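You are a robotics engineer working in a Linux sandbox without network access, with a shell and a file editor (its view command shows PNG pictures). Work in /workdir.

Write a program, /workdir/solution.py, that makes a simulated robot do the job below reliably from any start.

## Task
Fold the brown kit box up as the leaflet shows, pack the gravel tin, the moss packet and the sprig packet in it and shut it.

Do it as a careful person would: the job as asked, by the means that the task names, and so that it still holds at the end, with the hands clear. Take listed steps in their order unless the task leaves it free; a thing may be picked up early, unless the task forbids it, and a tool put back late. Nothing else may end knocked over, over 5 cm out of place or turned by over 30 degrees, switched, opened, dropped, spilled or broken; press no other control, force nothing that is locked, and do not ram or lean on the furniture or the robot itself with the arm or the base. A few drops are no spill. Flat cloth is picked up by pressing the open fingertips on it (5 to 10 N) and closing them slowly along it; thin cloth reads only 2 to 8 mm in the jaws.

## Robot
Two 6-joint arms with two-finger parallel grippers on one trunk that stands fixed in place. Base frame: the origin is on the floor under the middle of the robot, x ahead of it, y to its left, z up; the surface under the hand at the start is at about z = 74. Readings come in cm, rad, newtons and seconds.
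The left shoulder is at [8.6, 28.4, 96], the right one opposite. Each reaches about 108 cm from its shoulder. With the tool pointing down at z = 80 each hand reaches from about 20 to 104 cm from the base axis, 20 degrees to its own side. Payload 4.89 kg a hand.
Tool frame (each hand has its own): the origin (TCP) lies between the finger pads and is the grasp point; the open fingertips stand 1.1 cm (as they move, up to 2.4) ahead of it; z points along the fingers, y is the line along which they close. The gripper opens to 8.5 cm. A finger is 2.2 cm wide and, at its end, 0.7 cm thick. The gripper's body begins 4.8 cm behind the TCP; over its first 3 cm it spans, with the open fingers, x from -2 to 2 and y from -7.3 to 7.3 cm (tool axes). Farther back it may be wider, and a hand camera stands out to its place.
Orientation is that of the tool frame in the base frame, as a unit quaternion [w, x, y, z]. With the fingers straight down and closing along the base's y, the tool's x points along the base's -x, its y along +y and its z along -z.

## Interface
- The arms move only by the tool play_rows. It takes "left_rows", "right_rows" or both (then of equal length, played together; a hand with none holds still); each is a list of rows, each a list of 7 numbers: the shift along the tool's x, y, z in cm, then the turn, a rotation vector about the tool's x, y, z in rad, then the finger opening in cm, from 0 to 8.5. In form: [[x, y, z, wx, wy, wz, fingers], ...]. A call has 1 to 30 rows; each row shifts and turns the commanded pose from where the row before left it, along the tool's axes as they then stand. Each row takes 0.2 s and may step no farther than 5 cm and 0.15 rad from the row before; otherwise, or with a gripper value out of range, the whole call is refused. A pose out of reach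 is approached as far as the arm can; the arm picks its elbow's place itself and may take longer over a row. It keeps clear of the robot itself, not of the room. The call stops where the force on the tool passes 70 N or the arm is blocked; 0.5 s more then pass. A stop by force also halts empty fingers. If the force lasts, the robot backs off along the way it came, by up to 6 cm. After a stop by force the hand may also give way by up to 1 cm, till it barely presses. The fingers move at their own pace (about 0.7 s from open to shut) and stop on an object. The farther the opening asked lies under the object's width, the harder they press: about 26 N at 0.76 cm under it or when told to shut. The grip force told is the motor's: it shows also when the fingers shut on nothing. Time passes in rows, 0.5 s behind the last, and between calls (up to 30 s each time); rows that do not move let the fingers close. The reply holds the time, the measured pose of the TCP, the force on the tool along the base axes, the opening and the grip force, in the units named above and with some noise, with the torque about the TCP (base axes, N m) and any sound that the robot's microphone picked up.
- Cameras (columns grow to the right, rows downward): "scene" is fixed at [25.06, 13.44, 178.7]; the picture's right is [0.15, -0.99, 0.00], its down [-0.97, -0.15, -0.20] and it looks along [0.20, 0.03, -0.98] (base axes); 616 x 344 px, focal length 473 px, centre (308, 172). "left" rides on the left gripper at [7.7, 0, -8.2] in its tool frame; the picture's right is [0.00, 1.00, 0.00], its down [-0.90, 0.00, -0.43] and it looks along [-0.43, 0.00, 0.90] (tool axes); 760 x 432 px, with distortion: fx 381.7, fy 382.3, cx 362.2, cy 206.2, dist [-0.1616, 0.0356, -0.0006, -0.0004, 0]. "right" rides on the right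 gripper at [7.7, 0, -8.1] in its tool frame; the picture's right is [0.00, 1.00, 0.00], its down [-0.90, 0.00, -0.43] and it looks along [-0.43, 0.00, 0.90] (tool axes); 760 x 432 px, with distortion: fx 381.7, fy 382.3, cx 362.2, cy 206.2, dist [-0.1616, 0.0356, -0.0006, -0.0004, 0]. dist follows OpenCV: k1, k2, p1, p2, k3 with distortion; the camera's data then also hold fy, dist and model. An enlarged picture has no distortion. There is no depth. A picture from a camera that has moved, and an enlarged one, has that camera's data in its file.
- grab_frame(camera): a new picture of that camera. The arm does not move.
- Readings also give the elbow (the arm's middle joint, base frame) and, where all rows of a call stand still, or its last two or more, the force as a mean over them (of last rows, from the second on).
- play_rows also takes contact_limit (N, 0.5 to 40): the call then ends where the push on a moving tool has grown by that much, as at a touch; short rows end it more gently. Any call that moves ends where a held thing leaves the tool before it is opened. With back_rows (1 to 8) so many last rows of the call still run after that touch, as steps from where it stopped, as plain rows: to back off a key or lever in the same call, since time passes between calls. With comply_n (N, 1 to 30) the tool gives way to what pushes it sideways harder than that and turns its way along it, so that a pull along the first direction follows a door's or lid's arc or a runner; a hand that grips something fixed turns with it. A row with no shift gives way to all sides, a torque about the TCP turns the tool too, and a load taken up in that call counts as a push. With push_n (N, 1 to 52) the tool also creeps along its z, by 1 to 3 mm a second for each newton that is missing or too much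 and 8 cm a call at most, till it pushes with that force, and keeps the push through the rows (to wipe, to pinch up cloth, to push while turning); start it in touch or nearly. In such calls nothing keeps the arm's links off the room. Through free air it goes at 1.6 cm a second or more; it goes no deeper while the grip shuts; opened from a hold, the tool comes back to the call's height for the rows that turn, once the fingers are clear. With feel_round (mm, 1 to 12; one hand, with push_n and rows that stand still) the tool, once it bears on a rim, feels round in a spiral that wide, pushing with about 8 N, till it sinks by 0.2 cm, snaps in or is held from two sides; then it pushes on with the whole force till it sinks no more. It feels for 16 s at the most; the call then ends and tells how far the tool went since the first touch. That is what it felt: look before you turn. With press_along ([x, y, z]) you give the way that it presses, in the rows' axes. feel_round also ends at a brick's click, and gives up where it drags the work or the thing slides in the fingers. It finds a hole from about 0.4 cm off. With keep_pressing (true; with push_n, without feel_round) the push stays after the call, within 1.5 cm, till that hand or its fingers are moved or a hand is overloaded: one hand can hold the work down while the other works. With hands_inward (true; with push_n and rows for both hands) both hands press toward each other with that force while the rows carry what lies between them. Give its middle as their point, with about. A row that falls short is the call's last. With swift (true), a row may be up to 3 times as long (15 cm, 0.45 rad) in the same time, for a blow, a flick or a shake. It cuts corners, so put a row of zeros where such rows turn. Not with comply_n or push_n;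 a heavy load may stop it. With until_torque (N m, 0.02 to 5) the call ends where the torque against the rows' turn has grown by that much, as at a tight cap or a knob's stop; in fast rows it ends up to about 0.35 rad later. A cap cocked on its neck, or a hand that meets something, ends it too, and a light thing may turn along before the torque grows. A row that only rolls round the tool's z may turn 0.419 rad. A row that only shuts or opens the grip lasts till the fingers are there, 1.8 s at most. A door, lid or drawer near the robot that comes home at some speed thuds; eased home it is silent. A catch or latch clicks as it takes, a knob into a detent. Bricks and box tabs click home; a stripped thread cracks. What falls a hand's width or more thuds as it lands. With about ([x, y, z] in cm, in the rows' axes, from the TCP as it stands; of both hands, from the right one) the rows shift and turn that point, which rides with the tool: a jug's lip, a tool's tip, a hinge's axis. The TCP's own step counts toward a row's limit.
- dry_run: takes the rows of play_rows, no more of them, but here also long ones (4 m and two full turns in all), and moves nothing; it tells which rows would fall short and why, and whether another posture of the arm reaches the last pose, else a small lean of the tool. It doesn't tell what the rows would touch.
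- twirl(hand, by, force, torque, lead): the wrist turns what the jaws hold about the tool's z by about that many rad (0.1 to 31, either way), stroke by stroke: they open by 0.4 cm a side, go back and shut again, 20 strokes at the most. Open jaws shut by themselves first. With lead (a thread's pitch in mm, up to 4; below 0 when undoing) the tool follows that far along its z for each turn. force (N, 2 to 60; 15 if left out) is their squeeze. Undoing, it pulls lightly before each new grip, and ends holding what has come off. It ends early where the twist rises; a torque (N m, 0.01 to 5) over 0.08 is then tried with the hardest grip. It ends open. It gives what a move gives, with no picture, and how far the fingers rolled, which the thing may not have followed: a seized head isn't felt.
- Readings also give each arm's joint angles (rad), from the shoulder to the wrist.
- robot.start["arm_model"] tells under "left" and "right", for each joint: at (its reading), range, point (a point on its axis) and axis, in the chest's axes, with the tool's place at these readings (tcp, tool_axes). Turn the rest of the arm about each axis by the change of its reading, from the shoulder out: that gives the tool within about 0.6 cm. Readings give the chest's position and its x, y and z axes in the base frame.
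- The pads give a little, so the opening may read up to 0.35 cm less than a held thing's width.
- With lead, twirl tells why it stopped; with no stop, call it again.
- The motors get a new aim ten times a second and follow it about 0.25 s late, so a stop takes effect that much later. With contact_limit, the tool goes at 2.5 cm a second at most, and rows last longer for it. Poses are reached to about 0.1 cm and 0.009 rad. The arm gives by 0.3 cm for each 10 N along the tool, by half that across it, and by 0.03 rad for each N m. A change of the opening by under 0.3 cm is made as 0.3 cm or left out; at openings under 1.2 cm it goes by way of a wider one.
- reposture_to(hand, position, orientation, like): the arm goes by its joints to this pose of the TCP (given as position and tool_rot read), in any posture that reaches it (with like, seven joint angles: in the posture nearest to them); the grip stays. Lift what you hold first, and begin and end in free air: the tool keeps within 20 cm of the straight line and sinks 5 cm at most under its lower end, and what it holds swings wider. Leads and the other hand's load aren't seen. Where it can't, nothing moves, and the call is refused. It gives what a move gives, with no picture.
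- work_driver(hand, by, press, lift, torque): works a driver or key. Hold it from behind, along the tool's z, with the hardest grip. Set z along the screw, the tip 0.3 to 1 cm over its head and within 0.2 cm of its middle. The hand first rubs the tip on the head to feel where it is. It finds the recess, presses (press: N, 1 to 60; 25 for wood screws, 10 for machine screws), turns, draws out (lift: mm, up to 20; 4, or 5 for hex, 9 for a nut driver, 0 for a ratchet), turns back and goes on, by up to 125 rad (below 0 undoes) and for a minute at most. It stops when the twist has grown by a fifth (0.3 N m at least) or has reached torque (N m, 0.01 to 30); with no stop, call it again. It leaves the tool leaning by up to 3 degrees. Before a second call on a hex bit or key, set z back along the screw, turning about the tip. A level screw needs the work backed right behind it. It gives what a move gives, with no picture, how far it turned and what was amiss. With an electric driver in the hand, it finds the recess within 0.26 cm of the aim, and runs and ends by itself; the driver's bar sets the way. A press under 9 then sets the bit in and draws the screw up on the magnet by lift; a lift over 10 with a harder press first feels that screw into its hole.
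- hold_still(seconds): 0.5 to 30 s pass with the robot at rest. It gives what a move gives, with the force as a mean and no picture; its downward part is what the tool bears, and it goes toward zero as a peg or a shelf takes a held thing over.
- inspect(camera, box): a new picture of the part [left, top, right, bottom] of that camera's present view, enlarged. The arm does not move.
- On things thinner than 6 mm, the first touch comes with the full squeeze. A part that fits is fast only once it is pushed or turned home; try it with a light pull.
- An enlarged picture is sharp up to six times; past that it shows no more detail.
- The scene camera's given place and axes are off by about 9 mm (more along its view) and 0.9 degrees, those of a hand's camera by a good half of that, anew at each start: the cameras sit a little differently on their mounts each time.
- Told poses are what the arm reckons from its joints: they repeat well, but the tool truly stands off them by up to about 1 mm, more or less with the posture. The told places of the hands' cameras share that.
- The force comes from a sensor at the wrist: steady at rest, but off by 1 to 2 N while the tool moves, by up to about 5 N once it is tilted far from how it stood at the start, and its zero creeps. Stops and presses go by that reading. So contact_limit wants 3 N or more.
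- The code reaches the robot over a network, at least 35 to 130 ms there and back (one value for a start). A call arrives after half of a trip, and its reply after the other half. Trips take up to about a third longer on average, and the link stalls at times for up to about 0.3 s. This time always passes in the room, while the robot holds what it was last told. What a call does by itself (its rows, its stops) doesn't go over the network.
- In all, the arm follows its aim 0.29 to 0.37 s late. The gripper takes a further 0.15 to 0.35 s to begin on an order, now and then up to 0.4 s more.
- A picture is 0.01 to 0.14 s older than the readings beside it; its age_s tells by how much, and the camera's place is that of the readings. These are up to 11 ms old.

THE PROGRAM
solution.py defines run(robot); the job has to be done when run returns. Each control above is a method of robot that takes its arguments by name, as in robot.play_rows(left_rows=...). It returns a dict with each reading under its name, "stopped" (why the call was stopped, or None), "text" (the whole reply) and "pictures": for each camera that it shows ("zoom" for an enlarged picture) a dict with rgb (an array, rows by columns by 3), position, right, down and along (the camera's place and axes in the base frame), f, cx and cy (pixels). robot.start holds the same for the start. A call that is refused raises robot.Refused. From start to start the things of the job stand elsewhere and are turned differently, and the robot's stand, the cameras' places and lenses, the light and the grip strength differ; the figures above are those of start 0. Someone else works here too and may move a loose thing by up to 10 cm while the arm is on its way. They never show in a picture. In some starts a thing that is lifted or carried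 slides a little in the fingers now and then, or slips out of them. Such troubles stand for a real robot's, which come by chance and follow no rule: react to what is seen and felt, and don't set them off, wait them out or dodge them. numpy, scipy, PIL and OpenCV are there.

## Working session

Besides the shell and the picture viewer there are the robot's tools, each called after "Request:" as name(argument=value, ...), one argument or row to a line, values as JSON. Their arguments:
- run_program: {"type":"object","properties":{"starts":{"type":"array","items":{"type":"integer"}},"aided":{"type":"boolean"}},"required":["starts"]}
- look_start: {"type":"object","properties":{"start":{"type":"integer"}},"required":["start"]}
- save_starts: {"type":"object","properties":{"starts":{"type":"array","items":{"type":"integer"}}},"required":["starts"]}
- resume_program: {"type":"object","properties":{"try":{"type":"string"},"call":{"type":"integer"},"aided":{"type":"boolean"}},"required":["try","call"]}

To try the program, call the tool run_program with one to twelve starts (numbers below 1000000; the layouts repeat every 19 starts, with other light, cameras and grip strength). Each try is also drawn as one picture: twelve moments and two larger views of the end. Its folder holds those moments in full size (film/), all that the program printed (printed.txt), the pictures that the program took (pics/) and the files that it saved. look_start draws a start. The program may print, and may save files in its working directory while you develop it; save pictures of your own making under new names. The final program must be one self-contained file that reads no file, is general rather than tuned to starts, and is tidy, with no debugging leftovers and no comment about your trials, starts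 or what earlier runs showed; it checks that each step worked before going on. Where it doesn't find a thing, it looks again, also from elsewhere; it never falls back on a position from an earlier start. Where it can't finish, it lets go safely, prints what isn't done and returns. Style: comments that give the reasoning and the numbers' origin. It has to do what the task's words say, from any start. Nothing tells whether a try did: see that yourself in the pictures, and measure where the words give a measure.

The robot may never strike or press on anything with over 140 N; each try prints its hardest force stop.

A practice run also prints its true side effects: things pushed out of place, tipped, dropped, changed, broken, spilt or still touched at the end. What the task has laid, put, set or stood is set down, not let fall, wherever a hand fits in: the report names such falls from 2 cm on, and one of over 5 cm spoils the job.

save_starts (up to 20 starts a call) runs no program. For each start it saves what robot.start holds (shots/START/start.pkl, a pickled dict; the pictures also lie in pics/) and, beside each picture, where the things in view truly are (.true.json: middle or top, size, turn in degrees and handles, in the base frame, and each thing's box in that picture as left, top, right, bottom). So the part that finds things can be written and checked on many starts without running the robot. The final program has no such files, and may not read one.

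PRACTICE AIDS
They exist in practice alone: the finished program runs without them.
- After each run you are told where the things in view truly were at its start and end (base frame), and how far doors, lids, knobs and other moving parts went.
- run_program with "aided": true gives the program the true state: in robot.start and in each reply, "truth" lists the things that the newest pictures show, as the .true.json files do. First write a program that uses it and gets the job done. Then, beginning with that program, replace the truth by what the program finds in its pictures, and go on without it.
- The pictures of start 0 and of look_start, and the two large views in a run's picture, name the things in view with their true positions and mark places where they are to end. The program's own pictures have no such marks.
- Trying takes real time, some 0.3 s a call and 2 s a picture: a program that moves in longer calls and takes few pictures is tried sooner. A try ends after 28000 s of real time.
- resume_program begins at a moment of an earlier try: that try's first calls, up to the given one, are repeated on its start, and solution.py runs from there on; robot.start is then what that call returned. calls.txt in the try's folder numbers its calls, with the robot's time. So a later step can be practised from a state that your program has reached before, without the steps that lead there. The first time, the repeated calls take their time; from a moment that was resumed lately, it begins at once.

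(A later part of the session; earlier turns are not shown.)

Request:
run_program(
  starts=[56,61,62,63,64,65,66,67,68,69],
)

```text
start 56: the program ran to its end; ended at 862 s after 432 calls; force stops 0; side effects: none; picture: runs/110_start56/film.png
truly, at the start (base frame, cm): brown kit box middle [41.8, 15.2, 74.1], turned 1.0 degrees; gravel tin middle [63.1, -3.5, 75.0], turned -141.0 degrees; brown kit box inside top [41.8, 15.3, 74.3], turned 1.0 degrees; moss packet middle [28.7, -17.5, 75.0], turned 40.0 degrees; sprig packet middle [40.0, -13.3, 75.0], turned 44.0 degrees; leaflet middle [69.4, 34.9, 87.3], turned -96.0 degrees; brown kit box right side middle [53.6, 15.4, 74.1], turned to 0.0 degrees (shut 90.0, open 0.0); brown kit box right back ear middle [53.3, 27.7, 74.1], turned to 0.0 degrees (shut 90.0, open 0.0); brown kit box right front ear middle [53.9, 3.2, 74.1], turned to -0.0 degrees (shut 90.0, open 0.0); brown kit box back wall middle [41.5, 27.5, 74.1], turned to -0.0 degrees (shut 90.0, open 0.0); brown kit box right lid wing middle [52.1, 39.9, 74.1], turned to 0.0 degrees (shut 90.0, open 0.0); brown kit box front wall middle [42.1, 2.8, 74.1], turned to -0.0 degrees (shut 90.0, open 0.0); brown kit box inner wall middle [42.2, -3.1, 74.1], turned to -0.0 degrees (shut 90.0, open 0.0); brown kit box wall top middle [42.2, -0.2, 74.1], turned to -0.0 degrees (shut 90.0, open 0.0); brown kit box lid middle [41.3, 39.3, 74.1], turned to 0.0 degrees (shut 90.0, open 0.0); brown kit box left side middle [30.0, 14.9, 74.1], turned to 0.0 degrees (shut 90.0, open 0.0)
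truly, at the end (base frame, cm): brown kit box wall top middle [40.5, -17.7, 79.4], turned to 94.3 degrees (shut 90.0, open 0.0); brown kit box front wall middle [40.6, -18.0, 76.8], turned to 89.5 degrees (shut 90.0, open 0.0); brown kit box lid flap middle [40.5, -16.9, 76.9], turned to 85.5 degrees (shut 90.0, open 0.0); brown kit box inner wall middle [40.5, -17.3, 76.8], turned to 85.8 degrees (shut 90.0, open 0.0); brown kit box lid middle [40.4, -7.6, 79.3], turned to 93.4 degrees (shut 90.0, open 0.0); brown kit box right lid wing middle [49.1, -7.8, 77.2], turned to 90.3 degrees (shut 90.0, open 0.0); brown kit box right side middle [49.6, -8.2, 76.8], turned to 89.7 degrees (shut 90.0, open 0.0); brown kit box left lid wing middle [31.7, -8.1, 77.2], turned to 88.9 degrees (shut 90.0, open 0.0); brown kit box left side middle [31.3, -8.5, 76.8], turned to 89.7 degrees (shut 90.0, open 0.0); brown kit box back wall middle [40.3, 1.4, 76.8], turned to 87.7 degrees (shut 90.0, open 0.0); leaflet middle [69.4, 34.9, 87.3], turned -96.0 degrees
truly, parts that move: brown kit box right side turns from 90 (shut) to 0 (open) degrees: 0 at the start, 0 to 130.9 on the way, 89.7 at the end; brown kit box right back ear turns from 90 (shut) to 0 (open) degrees: 0 at the start, 0 to 150.5 on the way, 89.5 at the end; brown kit box right front ear turns from 90 (shut) to 0 (open) degrees: -0 at the start, -0 to 139.2 on the way, 89.6 at the end; brown kit box back wall turns from 90 (shut) to 0 (open) degrees: -0 at the start, -0.2 to 90.5 on the way, 87.7 at the end; brown kit box right lid wing turns from 90 (shut) to 0 (open) degrees: 0 at the start, 0 to 155.2 on the way, 90.3 at the end; brown kit box front wall turns from 90 (shut) to 0 (open) degrees: -0 at the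 start, -0 to 91.2 on the way, 89.5 at the end; brown kit box inner wall turns from 90 (shut) to 0 (open) degrees: -0 at the start, -0 to 109.4 on the way, 85.8 at the end; brown kit box wall top turns from 90 (shut) to 0 (open) degrees: -0 at the start, -0 to 97.2 on the way, 94.3 at the end
Trying again: the moss packet is not between the fingers
Trouble in shut: the lid stands open
Trouble in shut: the lid stands open
Trouble in shut: the lid stands open
Trouble in shut: the lid stands open
Not done: shut

start 61: the program ran to its end; ended at 917 s after 460 calls; force stops 0; side effects: none; picture: runs/110_start61/film.png
truly, at the start (base frame, cm): brown kit box middle [50.2, 21.1, 74.1], turned -5.0 degrees; gravel tin middle [36.2, -7.8, 75.0], turned 49.0 degrees; brown kit box inside top [50.2, 21.3, 74.3], turned -5.0 degrees; moss packet middle [58.9, -16.5, 75.0], turned 57.0 degrees; sprig packet middle [55.9, -6.0, 75.0], turned 153.0 degrees; brown kit box inner wall middle [48.7, 2.9, 74.1], turned to -0.0 degrees (shut 90.0, open 0.0); brown kit box wall top middle [48.9, 5.9, 74.1], turned to -0.0 degrees (shut 90.0, open 0.0); brown kit box right back ear middle [62.9, 32.4, 74.1], turned to 0.0 degrees (shut 90.0, open 0.0); brown kit box right front ear middle [60.9, 7.9, 74.1], turned to -0.0 degrees (shut 90.0, open 0.0); leaflet middle [83.7, 18.7, 87.3], turned -98.0 degrees; brown kit box front wall middle [49.1, 8.8, 74.1], turned to -0.0 degrees (shut 90.0, open 0.0); brown kit box right lid wing middle [62.9, 44.6, 74.1], turned to 0.0 degrees (shut 90.0, open 0.0); brown kit box right side middle [61.9, 20.1, 74.1], turned to 0.0 degrees (shut 90.0, open 0.0); brown kit box back wall middle [51.2, 33.4, 74.1],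 turned to -0.0 degrees (shut 90.0, open 0.0); brown kit box lid middle [52.2, 45.2, 74.1], turned to 0.0 degrees (shut 90.0, open 0.0); brown kit box left front ear middle [37.4, 9.9, 74.1], turned to -0.0 degrees (shut 90.0, open 0.0)
truly, at the end (base frame, cm): brown kit box wall top middle [49.3, -17.0, 79.4], turned to 94.0 degrees (shut 90.0, open 0.0); brown kit box front wall middle [49.3, -17.3, 76.8], turned to 89.5 degrees (shut 90.0, open 0.0); brown kit box inner wall middle [49.3, -16.7, 76.8], turned to 86.5 degrees (shut 90.0, open 0.0); brown kit box lid flap middle [49.3, -16.2, 76.6], turned to 84.0 degrees (shut 90.0, open 0.0); brown kit box lid middle [49.2, -7.0, 79.1], turned to 94.3 degrees (shut 90.0, open 0.0); brown kit box right lid wing middle [57.9, -7.2, 77.0], turned to 90.6 degrees (shut 90.0, open 0.0); brown kit box right side middle [58.4, -7.6, 76.8], turned to 89.7 degrees (shut 90.0, open 0.0); brown kit box left lid wing middle [40.5, -7.3, 77.0], turned to 90.6 degrees (shut 90.0, open 0.0); brown kit box left side middle [40.0, -7.7, 76.8], turned to 89.7 degrees (shut 90.0, open 0.0); brown kit box back wall middle [49.1, 2.1, 76.8], turned to 87.7 degrees (shut 90.0, open 0.0); leaflet middle [83.7, 18.7, 87.3], turned -98.0 degrees
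truly, parts that move: brown kit box inner wall turns from 90 (shut) to 0 (open) degrees: -0 at the start, -0 to 110.3 on the way, 86.5 at the end; brown kit box wall top turns from 90 (shut) to 0 (open) degrees: -0 at the start, -0 to 97.2 on the way, 94 at the end; brown kit box right back ear turns from 90 (shut) to 0 (open) degrees: 0 at the start, -0.1 to 151.7 on the way, 89.5 at the end; brown kit box right front ear turns from 90 (shut) to 0 (open) degrees: -0 at the start, -0 to 139.2 on the way, 89.6 at the end; brown kit box front wall turns from 90 (shut) to 0 (open) degrees: -0 at the start, -0 to 91.2 on the way, 89.5 at the end; brown kit box right lid wing turns from 90 (shut) to 0 (open) degrees: 0 at the start, 0 to 155.3 on the way, 90.6 at the end; brown kit box right side turns from 90 (shut) to 0 (open) degrees: 0 at the start, 0 to 132.4 on the way, 89.7 at the end; brown kit box back wall turns from 90 (shut) to 0 (open) degrees: -0 at the start, -0.2 to 90.5 on the way, 87.7 at the end
Trying again: stopped in row 16 (right hand): the held thing left the tool; the commanded pose is now the measured one
Trying again: the moss packet is not between the fingers
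Trying again: the moss packet is not between the fingers
Trying again: a finger has landed on the moss packet or on something beside it
The box is folded, packed and shut.

start 62: the program ran to its end; ended at 975 s after 505 calls; force stops 0; side effects: none; picture: runs/110_start62/film.png
truly, at the start (base frame, cm): brown kit box middle [47.5, 17.7, 74.1], turned -1.0 degrees; gravel tin middle [47.8, -10.8, 75.0], turned -151.0 degrees; brown kit box inside top [47.5, 17.9, 74.3], turned -1.0 degrees; moss packet middle [35.1, -12.2, 75.0], turned 57.0 degrees; sprig packet middle [62.3, -18.6, 75.0], turned 15.0 degrees; leaflet middle [78.4, 16.1, 87.3], turned -103.0 degrees; brown kit box right back ear middle [59.6, 29.7, 74.1], turned to 0.0 degrees (shut 90.0, open 0.0); brown kit box right lid wing middle [58.8, 41.9, 74.1], turned to 0.0 degrees (shut 90.0, open 0.0); brown kit box right side middle [59.3, 17.5, 74.1], turned to 0.0 degrees (shut 90.0, open 0.0); brown kit box back wall middle [47.8, 30.0, 74.1], turned to -0.0 degrees (shut 90.0, open 0.0); brown kit box inner wall middle [47.1, -0.6, 74.1], turned to -0.0 degrees (shut 90.0, open 0.0); brown kit box lid middle [48.0, 41.8, 74.1], turned to 0.0 degrees (shut 90.0, open 0.0); brown kit box wall top middle [47.2, 2.4, 74.1], turned to -0.0 degrees (shut 90.0, open 0.0); brown kit box front wall middle [47.3, 5.4, 74.1], turned to -0.0 degrees (shut 90.0, open 0.0); brown kit box right front ear middle [59.1, 5.2, 74.1], turned to -0.0 degrees (shut 90.0, open 0.0); brown kit box lid flap middle [48.2, 53.2, 74.1], turned to 0.0 degrees (shut 90.0, open 0.0)
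truly, at the end (base frame, cm): brown kit box wall top middle [46.0, -17.1, 79.4], turned to 94.1 degrees (shut 90.0, open 0.0); brown kit box front wall middle [46.0, -17.4, 76.8], turned to 89.5 degrees (shut 90.0, open 0.0); brown kit box lid flap middle [46.0, -16.3, 76.9], turned to 85.2 degrees (shut 90.0, open 0.0); brown kit box inner wall middle [46.0, -16.8, 76.8], turned to 86.3 degrees (shut 90.0, open 0.0); brown kit box lid middle [46.1, -7.0, 79.3], turned to 93.3 degrees (shut 90.0, open 0.0); brown kit box right lid wing middle [54.7, -7.4, 77.2], turned to 91.0 degrees (shut 90.0, open 0.0); brown kit box right side middle [55.2, -7.8, 76.8], turned to 90.5 degrees (shut 90.0, open 0.0); brown kit box left lid wing middle [37.4, -7.3, 77.2], turned to 89.8 degrees (shut 90.0, open 0.0); brown kit box left side middle [36.9, -7.7, 76.8], turned to 89.7 degrees (shut 90.0, open 0.0); brown kit box back wall middle [46.1, 2.0, 76.8], turned to 87.7 degrees (shut 90.0, open 0.0); leaflet middle [78.4, 16.1, 87.3], turned -103.0 degrees
truly, parts that move: brown kit box right back ear turns from 90 (shut) to 0 (open) degrees: 0 at the start, 0 to 150.7 on the way, 89.5 at the end; brown kit box right lid wing turns from 90 (shut) to 0 (open) degrees: 0 at the start, 0 to 155.9 on the way, 91 at the end; brown kit box right side turns from 90 (shut) to 0 (open) degrees: 0 at the start, 0 to 130.3 on the way, 90.5 at the end; brown kit box back wall turns from 90 (shut) to 0 (open) degrees: -0 at the start, -0.2 to 90.5 on the way, 87.7 at the end; brown kit box inner wall turns from 90 (shut) to 0 (open) degrees: -0 at the start, -0 to 110.5 on the way, 86.3 at the end; brown kit box lid turns from 90 (shut) to 0 (open) degrees: 0 at the start, -2.5 to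 93.3 on the way, 93.3 at the end; brown kit box wall top turns from 90 (shut) to 0 (open) degrees: -0 at the start, -0 to 97.2 on the way, 94.1 at the end; brown kit box front wall turns from 90 (shut) to 0 (open) degrees: -0 at the start, -0 to 91.2 on the way, 89.5 at the end
Trouble in roll_front_wall: the front wall has not come along
Trying again: stopped in row 17 (right hand): the held thing left the tool; the commanded pose is now the measured one
Trying again: the sprig packet is not between the fingers
Trying again: the sprig packet is not between the fingers
Trying again: a finger has landed on the sprig packet or on something beside it
The box is folded, packed and shut.

start 63: the program ran to its end; ended at 784 s after 377 calls; force stops 0; side effects: none; picture: runs/110_start63/film.png
truly, at the start (base frame, cm): brown kit box middle [50.1, 5.8, 74.1], turned -19.0 degrees; gravel tin middle [44.3, -22.5, 75.0], turned -124.0 degrees; brown kit box inside top [50.1, 6.0, 74.3], turned -19.0 degrees; moss packet middle [66.3, -29.7, 75.0], turned -104.0 degrees; sprig packet middle [68.8, -19.4, 75.0], turned 87.0 degrees; brown kit box right back ear middle [65.3, 13.5, 74.1], turned to 0.0 degrees (shut 90.0, open 0.0); brown kit box right lid wing middle [68.4, 25.3, 74.1], turned to 0.0 degrees (shut 90.0, open 0.0); brown kit box back wall middle [54.2, 17.4, 74.1], turned to -0.0 degrees (shut 90.0, open 0.0); brown kit box lid middle [58.1, 28.6, 74.1], turned to 0.0 degrees (shut 90.0, open 0.0); leaflet middle [85.8, 9.8, 87.3], turned -96.0 degrees; brown kit box right side middle [61.2, 1.9, 74.1], turned to 0.0 degrees (shut 90.0, open 0.0); brown kit box lid flap middle [61.9, 39.3, 74.1], turned to 0.0 degrees (shut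 90.0, open 0.0); brown kit box left lid wing middle [48.0, 32.5, 74.1], turned to 0.0 degrees (shut 90.0, open 0.0); brown kit box left back ear middle [43.0, 21.3, 74.1], turned to 0.0 degrees (shut 90.0, open 0.0); brown kit box left side middle [38.9, 9.7, 74.1], turned to 0.0 degrees (shut 90.0, open 0.0); brown kit box right front ear middle [57.1, -9.7, 74.1], turned to -0.0 degrees (shut 90.0, open 0.0)
truly, at the end (base frame, cm): brown kit box wall top middle [54.1, -17.8, 79.4], turned to 94.0 degrees (shut 90.0, open 0.0); brown kit box front wall middle [54.1, -18.2, 76.8], turned to 89.5 degrees (shut 90.0, open 0.0); brown kit box inner wall middle [54.1, -17.5, 76.8], turned to 86.3 degrees (shut 90.0, open 0.0); brown kit box lid flap middle [54.1, -17.1, 76.8], turned to 85.0 degrees (shut 90.0, open 0.0); brown kit box lid middle [54.1, -7.8, 79.2], turned to 93.7 degrees (shut 90.0, open 0.0); brown kit box right lid wing middle [62.8, -8.2, 77.1], turned to 90.9 degrees (shut 90.0, open 0.0); brown kit box right side middle [63.3, -8.6, 76.8], turned to 89.7 degrees (shut 90.0, open 0.0); brown kit box left lid wing middle [45.4, -8.0, 77.1], turned to 89.2 degrees (shut 90.0, open 0.0); brown kit box left side middle [45.0, -8.4, 76.8], turned to 89.7 degrees (shut 90.0, open 0.0); brown kit box back wall middle [54.2, 1.3, 76.8], turned to 87.7 degrees (shut 90.0, open 0.0); leaflet middle [85.8, 9.8, 87.3], turned -96.0 degrees
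truly, parts that move: brown kit box right back ear turns from 90 (shut) to 0 (open) degrees: 0 at the start, -0.1 to 150.3 on the way, 89.5 at the end; brown kit box right lid wing turns from 90 (shut) to 0 (open) degrees: 0 at the start, 0 to 156 on the way, 90.9 at the end; brown kit box back wall turns from 90 (shut) to 0 (open) degrees: -0 at the start, -0.2 to 90.6 on the way, 87.7 at the end; brown kit box lid turns from 90 (shut) to 0 (open) degrees: 0 at the start, -2.5 to 93.7 on the way, 93.7 at the end; brown kit box right side turns from 90 (shut) to 0 (open) degrees: 0 at the start, 0 to 132.4 on the way, 89.7 at the end; brown kit box lid flap turns from 90 (shut) to 0 (open) degrees: 0 at the start, 0 to 111.3 on the way, 85 at the end; brown kit box left lid wing turns from 90 (shut) to 0 (open) degrees: 0 at the start, 0 to 153 on the way, 89.2 at the end; brown kit box left back ear turns from 90 (shut) to 0 (open) degrees: 0 at the start, 0 to 150.3 on the way, 89.5 at the end
The box is folded, packed and shut.

start 64: the program ran to its end; ended at 776 s after 395 calls; force stops 0; side effects: none; picture: runs/110_start64/film.png
truly, at the start (base frame, cm): brown kit box middle [49.7, 9.2, 74.1], turned -2.0 degrees; gravel tin middle [37.7, -20.7, 75.0], turned 166.0 degrees; brown kit box inside top [49.8, 9.3, 74.3], turned -2.0 degrees; moss packet middle [66.1, -8.1, 75.0], turned 64.0 degrees; sprig packet middle [53.2, -26.8, 75.0], turned -179.0 degrees; brown kit box right side middle [61.6, 8.7, 74.1], turned to 0.0 degrees (shut 90.0, open 0.0); brown kit box back wall middle [50.3, 21.5, 74.1], turned to -0.0 degrees (shut 90.0, open 0.0); brown kit box right back ear middle [62.1, 20.9, 74.1], turned to 0.0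 degrees (shut 90.0, open 0.0); brown kit box front wall middle [49.2, -3.2, 74.1], turned to -0.0 degrees (shut 90.0, open 0.0); brown kit box left side middle [37.9, 9.7, 74.1], turned to 0.0 degrees (shut 90.0, open 0.0); brown kit box right front ear middle [61.0, -3.6, 74.1], turned to -0.0 degrees (shut 90.0, open 0.0); brown kit box left back ear middle [38.5, 21.9, 74.1], turned to 0.0 degrees (shut 90.0, open 0.0); brown kit box wall top middle [49.1, -6.1, 74.1], turned to -0.0 degrees (shut 90.0, open 0.0); brown kit box lid middle [50.8, 33.3, 74.1], turned to 0.0 degrees (shut 90.0, open 0.0); leaflet middle [81.2, 29.0, 87.3], turned -91.0 degrees; brown kit box right lid wing middle [61.6, 33.2, 74.1], turned to 0.0 degrees (shut 90.0, open 0.0)
truly, at the end (base frame, cm): brown kit box wall top middle [47.9, -17.4, 79.4], turned to 94.3 degrees (shut 90.0, open 0.0); brown kit box front wall middle [47.9, -17.7, 76.8], turned to 89.5 degrees (shut 90.0, open 0.0); brown kit box lid flap middle [48.0, -16.6, 77.0], turned to 85.3 degrees (shut 90.0, open 0.0); brown kit box inner wall middle [47.9, -17.1, 76.8], turned to 86.1 degrees (shut 90.0, open 0.0); brown kit box lid middle [48.0, -7.3, 79.3], turned to 93.2 degrees (shut 90.0, open 0.0); brown kit box right lid wing middle [56.7, -7.7, 77.2], turned to 89.6 degrees (shut 90.0, open 0.0); brown kit box right side middle [57.1, -8.1, 76.8], turned to 90.0 degrees (shut 90.0, open 0.0); brown kit box left lid wing middle [39.2, -7.6, 77.2], turned to 88.7 degrees (shut 90.0, open 0.0); brown kit box left side middle [38.8, -8.0, 76.8], turned to 89.8 degrees (shut 90.0, open 0.0); brown kit box back wall middle [48.0, 1.7, 76.8], turned to 87.7 degrees (shut 90.0, open 0.0); leaflet middle [81.2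, 29.0, 87.3], turned -91.0 degrees
truly, parts that move: brown kit box right side turns from 90 (shut) to 0 (open) degrees: 0 at the start, 0 to 132.8 on the way, 90 at the end; brown kit box back wall turns from 90 (shut) to 0 (open) degrees: -0 at the start, -0.2 to 90.5 on the way, 87.7 at the end; brown kit box right back ear turns from 90 (shut) to 0 (open) degrees: 0 at the start, -0.2 to 151.2 on the way, 89.5 at the end; brown kit box front wall turns from 90 (shut) to 0 (open) degrees: -0 at the start, -0 to 91.2 on the way, 89.5 at the end; brown kit box left side turns from 90 (shut) to 0 (open) degrees: 0 at the start, 0 to 129.7 on the way, 89.8 at the end; brown kit box right front ear turns from 90 (shut) to 0 (open) degrees: -0 at the start, -0 to 140.6 on the way, 89.6 at the end; brown kit box left back ear turns from 90 (shut) to 0 (open) degrees: 0 at the start, -0.1 to 151.5 on the way, 89.5 at the end; brown kit box wall top turns from 90 (shut) to 0 (open) degrees: -0 at the start, -0 to 97.2 on the way, 94.3 at the end
Trying again: stopped in row 12 (right hand): the held thing left the tool; the commanded pose is now the measured one
The box is folded, packed and shut.

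start 65: the program ran to its end; ended at 766 s after 384 calls; force stops 0; side effects: none; picture: runs/110_start65/film.png
truly, at the start (base frame, cm): brown kit box middle [38.5, 19.6, 74.1], turned -37.0 degrees; gravel tin middle [53.9, -1.5, 75.0], turned -172.0 degrees; brown kit box inside top [38.6, 19.7, 74.3], turned -37.0 degrees; moss packet middle [41.6, -21.7, 75.0], turned -93.0 degrees; sprig packet middle [44.9, -11.1, 75.0], turned -62.0 degrees; leaflet middle [77.5, 27.7, 87.3], turned -90.0 degrees; brown kit box right lid wing middle [62.0, 32.4, 74.1], turned to 0.0 degrees (shut 90.0, open 0.0); brown kit box lid middle [53.2, 38.7, 74.1], turned to 0.0 degrees (shut 90.0, open 0.0); brown kit box lid flap middle [60.1, 47.7, 74.1], turned to 0.0 degrees (shut 90.0, open 0.0); brown kit box right back ear middle [55.3, 22.1, 74.1], turned to 0.0 degrees (shut 90.0, open 0.0); brown kit box back wall middle [46.0, 29.4, 74.1], turned to -0.0 degrees (shut 90.0, open 0.0); brown kit box left lid wing middle [44.8, 45.6, 74.1], turned to 0.0 degrees (shut 90.0, open 0.0); brown kit box left back ear middle [36.6, 36.5, 74.1], turned to 0.0 degrees (shut 90.0, open 0.0); brown kit box right side middle [47.9, 12.4, 74.1], turned to 0.0 degrees (shut 90.0, open 0.0)
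truly, at the end (base frame, cm): brown kit box wall top middle [46.1, -17.3, 79.4], turned to 94.1 degrees (shut 90.0, open 0.0); brown kit box front wall middle [46.1, -17.6, 76.8], turned to 89.5 degrees (shut 90.0, open 0.0); brown kit box inner wall middle [46.1, -17.0, 76.8], turned to 86.4 degrees (shut 90.0, open 0.0); brown kit box lid flap middle [46.1, -16.5, 76.8], turned to 84.9 degrees (shut 90.0, open 0.0); brown kit box lid middle [46.3, -7.2, 79.2], turned to 93.5 degrees (shut 90.0, open 0.0); brown kit box right lid wing middle [54.9, -7.7, 77.2], turned to 91.2 degrees (shut 90.0, open 0.0); brown kit box right side middle [55.4, -8.1, 76.8], turned to 89.8 degrees (shut 90.0, open 0.0); brown kit box left lid wing middle [37.5, -7.4, 77.2], turned to 89.5 degrees (shut 90.0, open 0.0); brown kit box left side middle [37.1, -7.8, 76.8], turned to 89.7 degrees (shut 90.0, open 0.0); brown kit box back wall middle [46.4, 1.8, 76.8], turned to 87.7 degrees (shut 90.0, open 0.0); leaflet middle [77.5, 27.7, 87.3], turned -90.0 degrees
truly, parts that move: brown kit box right lid wing turns from 90 (shut) to 0 (open) degrees: 0 at the start, 0 to 156.7 on the way, 91.2 at the end; brown kit box lid turns from 90 (shut) to 0 (open) degrees: 0 at the start, -2.5 to 93.5 on the way, 93.5 at the end; brown kit box lid flap turns from 90 (shut) to 0 (open) degrees: 0 at the start, 0 to 107.1 on the way, 84.9 at the end; brown kit box right back ear turns from 90 (shut) to 0 (open) degrees: 0 at the start, -0.2 to 149.6 on the way, 89.5 at the end; brown kit box back wall turns from 90 (shut) to 0 (open) degrees: -0 at the start, -0.2 to 90.5 on the way, 87.7 at the end; brown kit box left lid wing turns from 90 (shut) to 0 (open) degrees: 0 at the start, 0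 to 153.9 on the way, 89.5 at the end; brown kit box left back ear turns from 90 (shut) to 0 (open) degrees: 0 at the start, 0 to 149.8 on the way, 89.5 at the end; brown kit box right side turns from 90 (shut) to 0 (open) degrees: 0 at the start, 0 to 132.7 on the way, 89.8 at the end
The box is folded, packed and shut.

start 66: the program ran to its end; ended at 765 s after 362 calls; force stops 0; side effects: none; picture: runs/110_start66/film.png
truly, at the start (base frame, cm): brown kit box middle [39.8, 24.7, 74.1], turned 18.0 degrees; gravel tin middle [56.7, -17.1, 75.0], turned -77.0 degrees; brown kit box inside top [39.7, 24.9, 74.3], turned 18.0 degrees; moss packet middle [26.7, -11.0, 75.0], turned 50.0 degrees; sprig packet middle [38.3, -11.3, 75.0], turned -77.0 degrees; leaflet middle [68.3, 37.8, 87.3], turned -90.0 degrees; brown kit box right side middle [51.0, 28.4, 74.1], turned to 0.0 degrees (shut 90.0, open 0.0); brown kit box right back ear middle [47.2, 40.0, 74.1], turned to 0.0 degrees (shut 90.0, open 0.0); brown kit box right front ear middle [54.8, 16.7, 74.1], turned to -0.0 degrees (shut 90.0, open 0.0); brown kit box back wall middle [36.0, 36.5, 74.1], turned to -0.0 degrees (shut 90.0, open 0.0); brown kit box right lid wing middle [42.5, 51.4, 74.1], turned to 0.0 degrees (shut 90.0, open 0.0); brown kit box front wall middle [43.6, 13.0, 74.1], turned to -0.0 degrees (shut 90.0, open 0.0); brown kit box wall top middle [44.5, 10.2, 74.1], turned to -0.0 degrees (shut 90.0, open 0.0); brown kit box lid middle [32.3, 47.7, 74.1], turned to 0.0 degrees (shut 90.0, open 0.0); brown kit box inner wall middle [45.4, 7.4, 74.1], turned to -0.0 degrees (shut 90.0, open 0.0); brown kit box left side middle [28.5, 21.1, 74.1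], turned to 0.0 degrees (shut 90.0, open 0.0)
truly, at the end (base frame, cm): brown kit box wall top middle [40.9, -17.7, 79.4], turned to 93.9 degrees (shut 90.0, open 0.0); brown kit box front wall middle [40.9, -18.1, 76.8], turned to 89.5 degrees (shut 90.0, open 0.0); brown kit box lid flap middle [40.9, -17.0, 76.9], turned to 85.1 degrees (shut 90.0, open 0.0); brown kit box inner wall middle [40.9, -17.4, 76.8], turned to 86.5 degrees (shut 90.0, open 0.0); brown kit box lid middle [40.8, -7.7, 79.3], turned to 93.3 degrees (shut 90.0, open 0.0); brown kit box right lid wing middle [49.5, -7.9, 77.2], turned to 91.7 degrees (shut 90.0, open 0.0); brown kit box right side middle [50.0, -8.3, 76.8], turned to 90.2 degrees (shut 90.0, open 0.0); brown kit box left lid wing middle [32.1, -8.1, 77.2], turned to 90.0 degrees (shut 90.0, open 0.0); brown kit box left side middle [31.7, -8.5, 76.8], turned to 89.7 degrees (shut 90.0, open 0.0); brown kit box back wall middle [40.7, 1.4, 76.8], turned to 87.7 degrees (shut 90.0, open 0.0); leaflet middle [68.3, 37.8, 87.3], turned -90.0 degrees
truly, parts that move: brown kit box right side turns from 90 (shut) to 0 (open) degrees: 0 at the start, 0 to 130.2 on the way, 90.2 at the end; brown kit box right back ear turns from 90 (shut) to 0 (open) degrees: 0 at the start, 0 to 150.2 on the way, 89.5 at the end; brown kit box right front ear turns from 90 (shut) to 0 (open) degrees: -0 at the start, -0 to 138.5 on the way, 89.6 at the end; brown kit box back wall turns from 90 (shut) to 0 (open) degrees: -0 at the start, -0.2 to 90.5 on the way, 87.7 at the end; brown kit box right lid wing turns from 90 (shut) to 0 (open) degrees: 0 at the start, 0 to 157.1 on the way, 91.7 at the end; brown kit box front wall turns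 from 90 (shut) to 0 (open) degrees: -0 at the start, -0 to 91.1 on the way, 89.5 at the end; brown kit box wall top turns from 90 (shut) to 0 (open) degrees: -0 at the start, -0 to 97 on the way, 93.9 at the end; brown kit box lid turns from 90 (shut) to 0 (open) degrees: 0 at the start, -2.5 to 93.3 on the way, 93.3 at the end
The box is folded, packed and shut.

start 67: the program ran to its end; ended at 772 s after 377 calls; force stops 0; side effects: none; picture: runs/110_start67/film.png
truly, at the start (base frame, cm): brown kit box middle [39.3, 11.7, 74.1], turned -19.0 degrees; gravel tin middle [48.9, -15.9, 75.0], turned -35.0 degrees; brown kit box inside top [39.3, 11.8, 74.3], turned -19.0 degrees; moss packet middle [35.9, -17.7, 75.0], turned -75.0 degrees; sprig packet middle [58.3, -23.5, 75.0], turned 88.0 degrees; brown kit box right side middle [50.5, 7.9, 74.1], turned to 0.0 degrees (shut 90.0, open 0.0); brown kit box right back ear middle [54.4, 19.5, 74.1], turned to 0.0 degrees (shut 90.0, open 0.0); leaflet middle [77.7, 21.2, 87.3], turned -95.0 degrees; brown kit box right front ear middle [46.6, -3.7, 74.1], turned to -0.0 degrees (shut 90.0, open 0.0); brown kit box back wall middle [43.2, 23.4, 74.1], turned to -0.0 degrees (shut 90.0, open 0.0); brown kit box front wall middle [35.3, 0.0, 74.1], turned to -0.0 degrees (shut 90.0, open 0.0); brown kit box right lid wing middle [57.3, 31.5, 74.1], turned to 0.0 degrees (shut 90.0, open 0.0); brown kit box wall top middle [34.4, -2.8, 74.1], turned to -0.0 degrees (shut 90.0, open 0.0); brown kit box inner wall middle [33.5, -5.6, 74.1], turned to 0.0 degrees (shut 90.0, open 0.0); brown kit box lid middle [46.9, 34.5, 74.1], turned to 0.0 degrees (shut 90.0, open 0.0); brown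 kit box left side middle [28.1, 15.4, 74.1], turned to 0.0 degrees (shut 90.0, open 0.0)
truly, at the end (base frame, cm): brown kit box wall top middle [46.2, -17.6, 79.4], turned to 94.8 degrees (shut 90.0, open 0.0); brown kit box front wall middle [46.2, -18.0, 76.8], turned to 89.5 degrees (shut 90.0, open 0.0); brown kit box inner wall middle [46.2, -17.3, 76.8], turned to 85.7 degrees (shut 90.0, open 0.0); brown kit box lid flap middle [46.2, -16.9, 76.8], turned to 84.8 degrees (shut 90.0, open 0.0); brown kit box lid middle [46.2, -7.6, 79.2], turned to 93.6 degrees (shut 90.0, open 0.0); brown kit box right lid wing middle [54.9, -7.9, 77.1], turned to 90.3 degrees (shut 90.0, open 0.0); brown kit box right side middle [55.3, -8.3, 76.8], turned to 90.7 degrees (shut 90.0, open 0.0); brown kit box left lid wing middle [37.5, -7.9, 77.1], turned to 90.1 degrees (shut 90.0, open 0.0); brown kit box left side middle [37.0, -8.3, 76.8], turned to 89.8 degrees (shut 90.0, open 0.0); brown kit box back wall middle [46.2, 1.5, 76.8], turned to 87.7 degrees (shut 90.0, open 0.0); leaflet middle [77.7, 21.2, 87.3], turned -95.0 degrees
truly, parts that move: brown kit box right side turns from 90 (shut) to 0 (open) degrees: 0 at the start, 0 to 132 on the way, 90.7 at the end; brown kit box right back ear turns from 90 (shut) to 0 (open) degrees: 0 at the start, -0.1 to 150.6 on the way, 89.5 at the end; brown kit box right front ear turns from 90 (shut) to 0 (open) degrees: -0 at the start, -0 to 138.4 on the way, 89.6 at the end; brown kit box back wall turns from 90 (shut) to 0 (open) degrees: -0 at the start, -0.2 to 90.5 on the way, 87.7 at the end; brown kit box front wall turns from 90 (shut) to 0 (open) degrees: -0 at the start, -0 to 91.2 on the way, 89.5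 at the end; brown kit box right lid wing turns from 90 (shut) to 0 (open) degrees: 0 at the start, 0 to 154.6 on the way, 90.3 at the end; brown kit box wall top turns from 90 (shut) to 0 (open) degrees: -0 at the start, -0 to 97.2 on the way, 94.8 at the end; brown kit box inner wall turns from 90 (shut) to 0 (open) degrees: 0 at the start, 0 to 110 on the way, 85.7 at the end
The box is folded, packed and shut.

start 68: the program ran to its end; ended at 1268 s after 723 calls; force stops 0; side effects: refill moss broken; picture: runs/110_start68/film.png
truly, at the start (base frame, cm): brown kit box middle [47.4, 20.0, 74.1], turned -11.0 degrees; gravel tin middle [67.0, -3.3, 75.0], turned 84.0 degrees; brown kit box inside top [47.4, 20.2, 74.3], turned -11.0 degrees; moss packet middle [37.8, -6.3, 75.0], turned 84.0 degrees; sprig packet middle [51.6, -15.7, 75.0], turned 34.0 degrees; brown kit box back wall middle [49.8, 32.1, 74.1], turned to -0.0 degrees (shut 90.0, open 0.0); brown kit box lid middle [52.1, 43.7, 74.1], turned to 0.0 degrees (shut 90.0, open 0.0); brown kit box left back ear middle [38.2, 34.3, 74.1], turned to 0.0 degrees (shut 90.0, open 0.0); brown kit box right back ear middle [61.3, 29.7, 74.1], turned to 0.0 degrees (shut 90.0, open 0.0); brown kit box left lid wing middle [41.6, 46.1, 74.1], turned to 0.0 degrees (shut 90.0, open 0.0); brown kit box right lid wing middle [62.7, 41.9, 74.1], turned to 0.0 degrees (shut 90.0, open 0.0); brown kit box left side middle [35.8, 22.3, 74.1], turned to 0.0 degrees (shut 90.0, open 0.0); leaflet middle [77.6, 37.0, 87.3], turned -85.0 degrees; brown kit box right side middle [59.0, 17.7, 74.1], turned to 0.0 degrees (shut 90.0, open 0.0); brown kit box lid flap middle [54.3, 54.8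, 74.1], turned to 0.0 degrees (shut 90.0, open 0.0); brown kit box front wall middle [45.0, 7.9, 74.1], turned to -0.0 degrees (shut 90.0, open 0.0)
truly, at the end (base frame, cm): brown kit box middle [46.3, 23.1, 74.1], turned 2.0 degrees; gravel tin middle [50.3, 26.2, 75.3], turned 84.0 degrees; brown kit box inside top [46.3, 23.3, 74.3], turned 2.0 degrees; moss packet middle [47.9, 0.3, 75.0], turned 88.0 degrees; sprig packet middle [51.6, -15.7, 75.0], turned 34.0 degrees; brown kit box lid flap middle [45.3, 54.7, 87.8], turned to 0.1 degrees (shut 90.0, open 0.0); brown kit box lid middle [45.6, 45.0, 81.8], turned to -1.3 degrees (shut 90.0, open 0.0); brown kit box right lid wing middle [56.4, 45.6, 82.1], turned to 0.7 degrees (shut 90.0, open 0.0); brown kit box left lid wing middle [34.8, 45.0, 82.0], turned to 0.2 degrees (shut 90.0, open 0.0); brown kit box wall top middle [46.6, 13.8, 79.4], turned to 93.9 degrees (shut 90.0, open 0.0); brown kit box front wall middle [46.6, 13.4, 76.8], turned to 89.5 degrees (shut 90.0, open 0.0); brown kit box inner wall middle [46.6, 14.2, 76.8], turned to 85.3 degrees (shut 90.0, open 0.0); brown kit box right front ear middle [52.8, 14.0, 76.8], turned to 89.6 degrees (shut 90.0, open 0.0); brown kit box left front ear middle [40.3, 13.6, 76.8], turned to 89.6 degrees (shut 90.0, open 0.0); brown kit box back wall middle [45.9, 35.0, 75.6], turned to 33.0 degrees (shut 90.0, open 0.0); brown kit box right back ear middle [52.2, 32.7, 76.8], turned to 87.7 degrees (shut 90.0, open 0.0)
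truly, parts that move: brown kit box back wall turns from 90 (shut) to 0 (open) degrees: -0 at the start, -0 to 90.5 on the way, 33 at the end; brown kit box lid turns from 90 (shut) to 0 (open) degrees: 0 at the start, -1.3 to 1.4 on the way, -1.3 at the end; brown kit box left back ear turns from 90 (shut) to 0 (open) degrees: 0 at the start, -0.1 to 151.6 on the way, 88.1 at the end; brown kit box right back ear turns from 90 (shut) to 0 (open) degrees: 0 at the start, -0.1 to 150.8 on the way, 87.7 at the end; brown kit box left lid wing turns from 90 (shut) to 0 (open) degrees: 0 at the start, 0 to 0.2 on the way, 0.2 at the end; brown kit box right lid wing turns from 90 (shut) to 0 (open) degrees: 0 at the start, 0 to 0.7 on the way, 0.7 at the end; brown kit box left side turns from 90 (shut) to 0 (open) degrees: 0 at the start, 0 to 129.9 on the way, 89.7 at the end; brown kit box right side turns from 90 (shut) to 0 (open) degrees: 0 at the start, 0 to 131.5 on the way, 90.7 at the end
Trying again: the moss packet is not between the fingers
Trying again: the moss packet is not between the fingers
Trying again: the moss packet is not between the fingers
Trying again: the moss packet is not between the fingers
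Trying again: the moss packet is not between the fingers
Trying again: the moss packet is not between the fingers
Trouble in pack: the moss packet does not get into the box
Trying again: the moss packet is not between the fingers
Trying again: the moss packet is not between the fingers
Trying again: the moss packet is not between the fingers
Trying again: the moss packet is not between the fingers
Trying again: the moss packet is not between the fingers
Trying again: the moss packet is not between the fingers
Trouble in pack: the moss packet does not get into the box
Trying again: the moss packet is not between the fingers
Trying again: the moss packet is not between the fingers
Trying again: the moss packet is not between the fingers
Trying again: the moss packet is not between the fingers
Trying again: the moss packet is not between the fingers
Trying again: the moss packet is not between the fingers
Trouble in pack: the moss packet does not get into the box
Trying again: the moss packet is not between the fingers
Trying again: the moss packet is not between the fingers
Trying again: the moss packet is not between the fingers
Trying again: the moss packet is not between the fingers
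Trying again: the moss packet is not between the fingers
Trying again: the moss packet is not between the fingers
Trouble in pack: the moss packet does not get into the box
Not done: pack, draw_tray_over, fold_wings_and_flap, shut

start 69: the program ran to its end; ended at 765 s after 377 calls; force stops 0; side effects: none; picture: runs/110_start69/film.png
truly, at the start (base frame, cm): brown kit box middle [47.1, 8.3, 74.1], turned -19.0 degrees; gravel tin middle [65.0, -7.4, 75.0], turned 100.0 degrees; brown kit box inside top [47.2, 8.5, 74.3], turned -19.0 degrees; moss packet middle [62.1, -22.2, 75.0], turned 146.0 degrees; sprig packet middle [33.8, -23.4, 75.0], turned 23.0 degrees; brown kit box right back ear middle [62.2, 16.2, 74.1], turned to 0.0 degrees (shut 90.0, open 0.0); brown kit box back wall middle [51.1, 20.0, 74.1], turned to -0.0 degrees (shut 90.0, open 0.0); brown kit box right lid wing middle [65.1, 28.1, 74.1], turned to 0.0 degrees (shut 90.0, open 0.0); brown kit box lid middle [54.8, 31.2, 74.1], turned to 0.0 degrees (shut 90.0, open 0.0); leaflet middle [83.0, 17.2, 87.3], turned -91.0 degrees; brown kit box right side middle [58.3, 4.6, 74.1], turned to 0.0 degrees (shut 90.0, open 0.0); brown kit box left back ear middle [39.8, 23.7, 74.1], turned to 0.0 degrees (shut 90.0, open 0.0); brown kit box left lid wing middle [44.7, 35.0, 74.1], turned to 0.0 degrees (shut 90.0, open 0.0); brown kit box lid flap middle [58.4, 42.0, 74.1], turned to 0.0 degrees (shut 90.0, open 0.0); brown kit box left side middle [35.9, 12.1, 74.1], turned to 0.0 degrees (shut 90.0, open 0.0); brown kit box right front ear middle [54.4, -7.0, 74.1], turned to -0.0 degrees (shut 90.0, open 0.0)
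truly, at the end (base frame, cm): brown kit box wall top middle [46.0, -17.4, 79.4], turned to 94.6 degrees (shut 90.0, open 0.0); brown kit box front wall middle [46.0, -17.8, 76.8], turned to 89.5 degrees (shut 90.0, open 0.0); brown kit box lid flap middle [46.0, -16.6, 77.0], turned to 85.4 degrees (shut 90.0, open 0.0); brown kit box inner wall middle [46.0, -17.1, 76.8], turned to 85.8 degrees (shut 90.0, open 0.0); brown kit box lid middle [46.1, -7.4, 79.3], turned to 93.1 degrees (shut 90.0, open 0.0); brown kit box right lid wing middle [54.7, -7.8, 77.2], turned to 90.8 degrees (shut 90.0, open 0.0); brown kit box right side middle [55.2, -8.2, 76.8], turned to 89.8 degrees (shut 90.0, open 0.0); brown kit box left lid wing middle [37.3, -7.6, 77.2], turned to 89.4 degrees (shut 90.0, open 0.0); brown kit box left side middle [36.9, -8.0, 76.8], turned to 89.8 degrees (shut 90.0, open 0.0); brown kit box back wall middle [46.1, 1.7, 76.8], turned to 87.7 degrees (shut 90.0, open 0.0); leaflet middle [83.0, 17.2, 87.3], turned -91.0 degrees
truly, parts that move: brown kit box right back ear turns from 90 (shut) to 0 (open) degrees: 0 at the start, -0.2 to 151 on the way, 89.5 at the end; brown kit box back wall turns from 90 (shut) to 0 (open) degrees: -0 at the start, -0.2 to 90.7 on the way, 87.7 at the end; brown kit box right lid wing turns from 90 (shut) to 0 (open) degrees: 0 at the start, 0 to 155.9 on the way, 90.8 at the end; brown kit box lid turns from 90 (shut) to 0 (open) degrees: 0 at the start, -2.5 to 93.1 on the way, 93.1 at the end; brown kit box right side turns from 90 (shut) to 0 (open) degrees: 0 at the start, 0 to 134.2 on the way, 89.8 at the end; brown kit box left back ear turns from 90 (shut) to 0 (open) degrees: 0 at the start, 0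 to 150.5 on the way, 89.5 at the end; brown kit box left lid wing turns from 90 (shut) to 0 (open) degrees: 0 at the start, 0 to 153.6 on the way, 89.4 at the end; brown kit box lid flap turns from 90 (shut) to 0 (open) degrees: 0 at the start, 0 to 108.7 on the way, 85.4 at the end
The box is folded, packed and shut.
```

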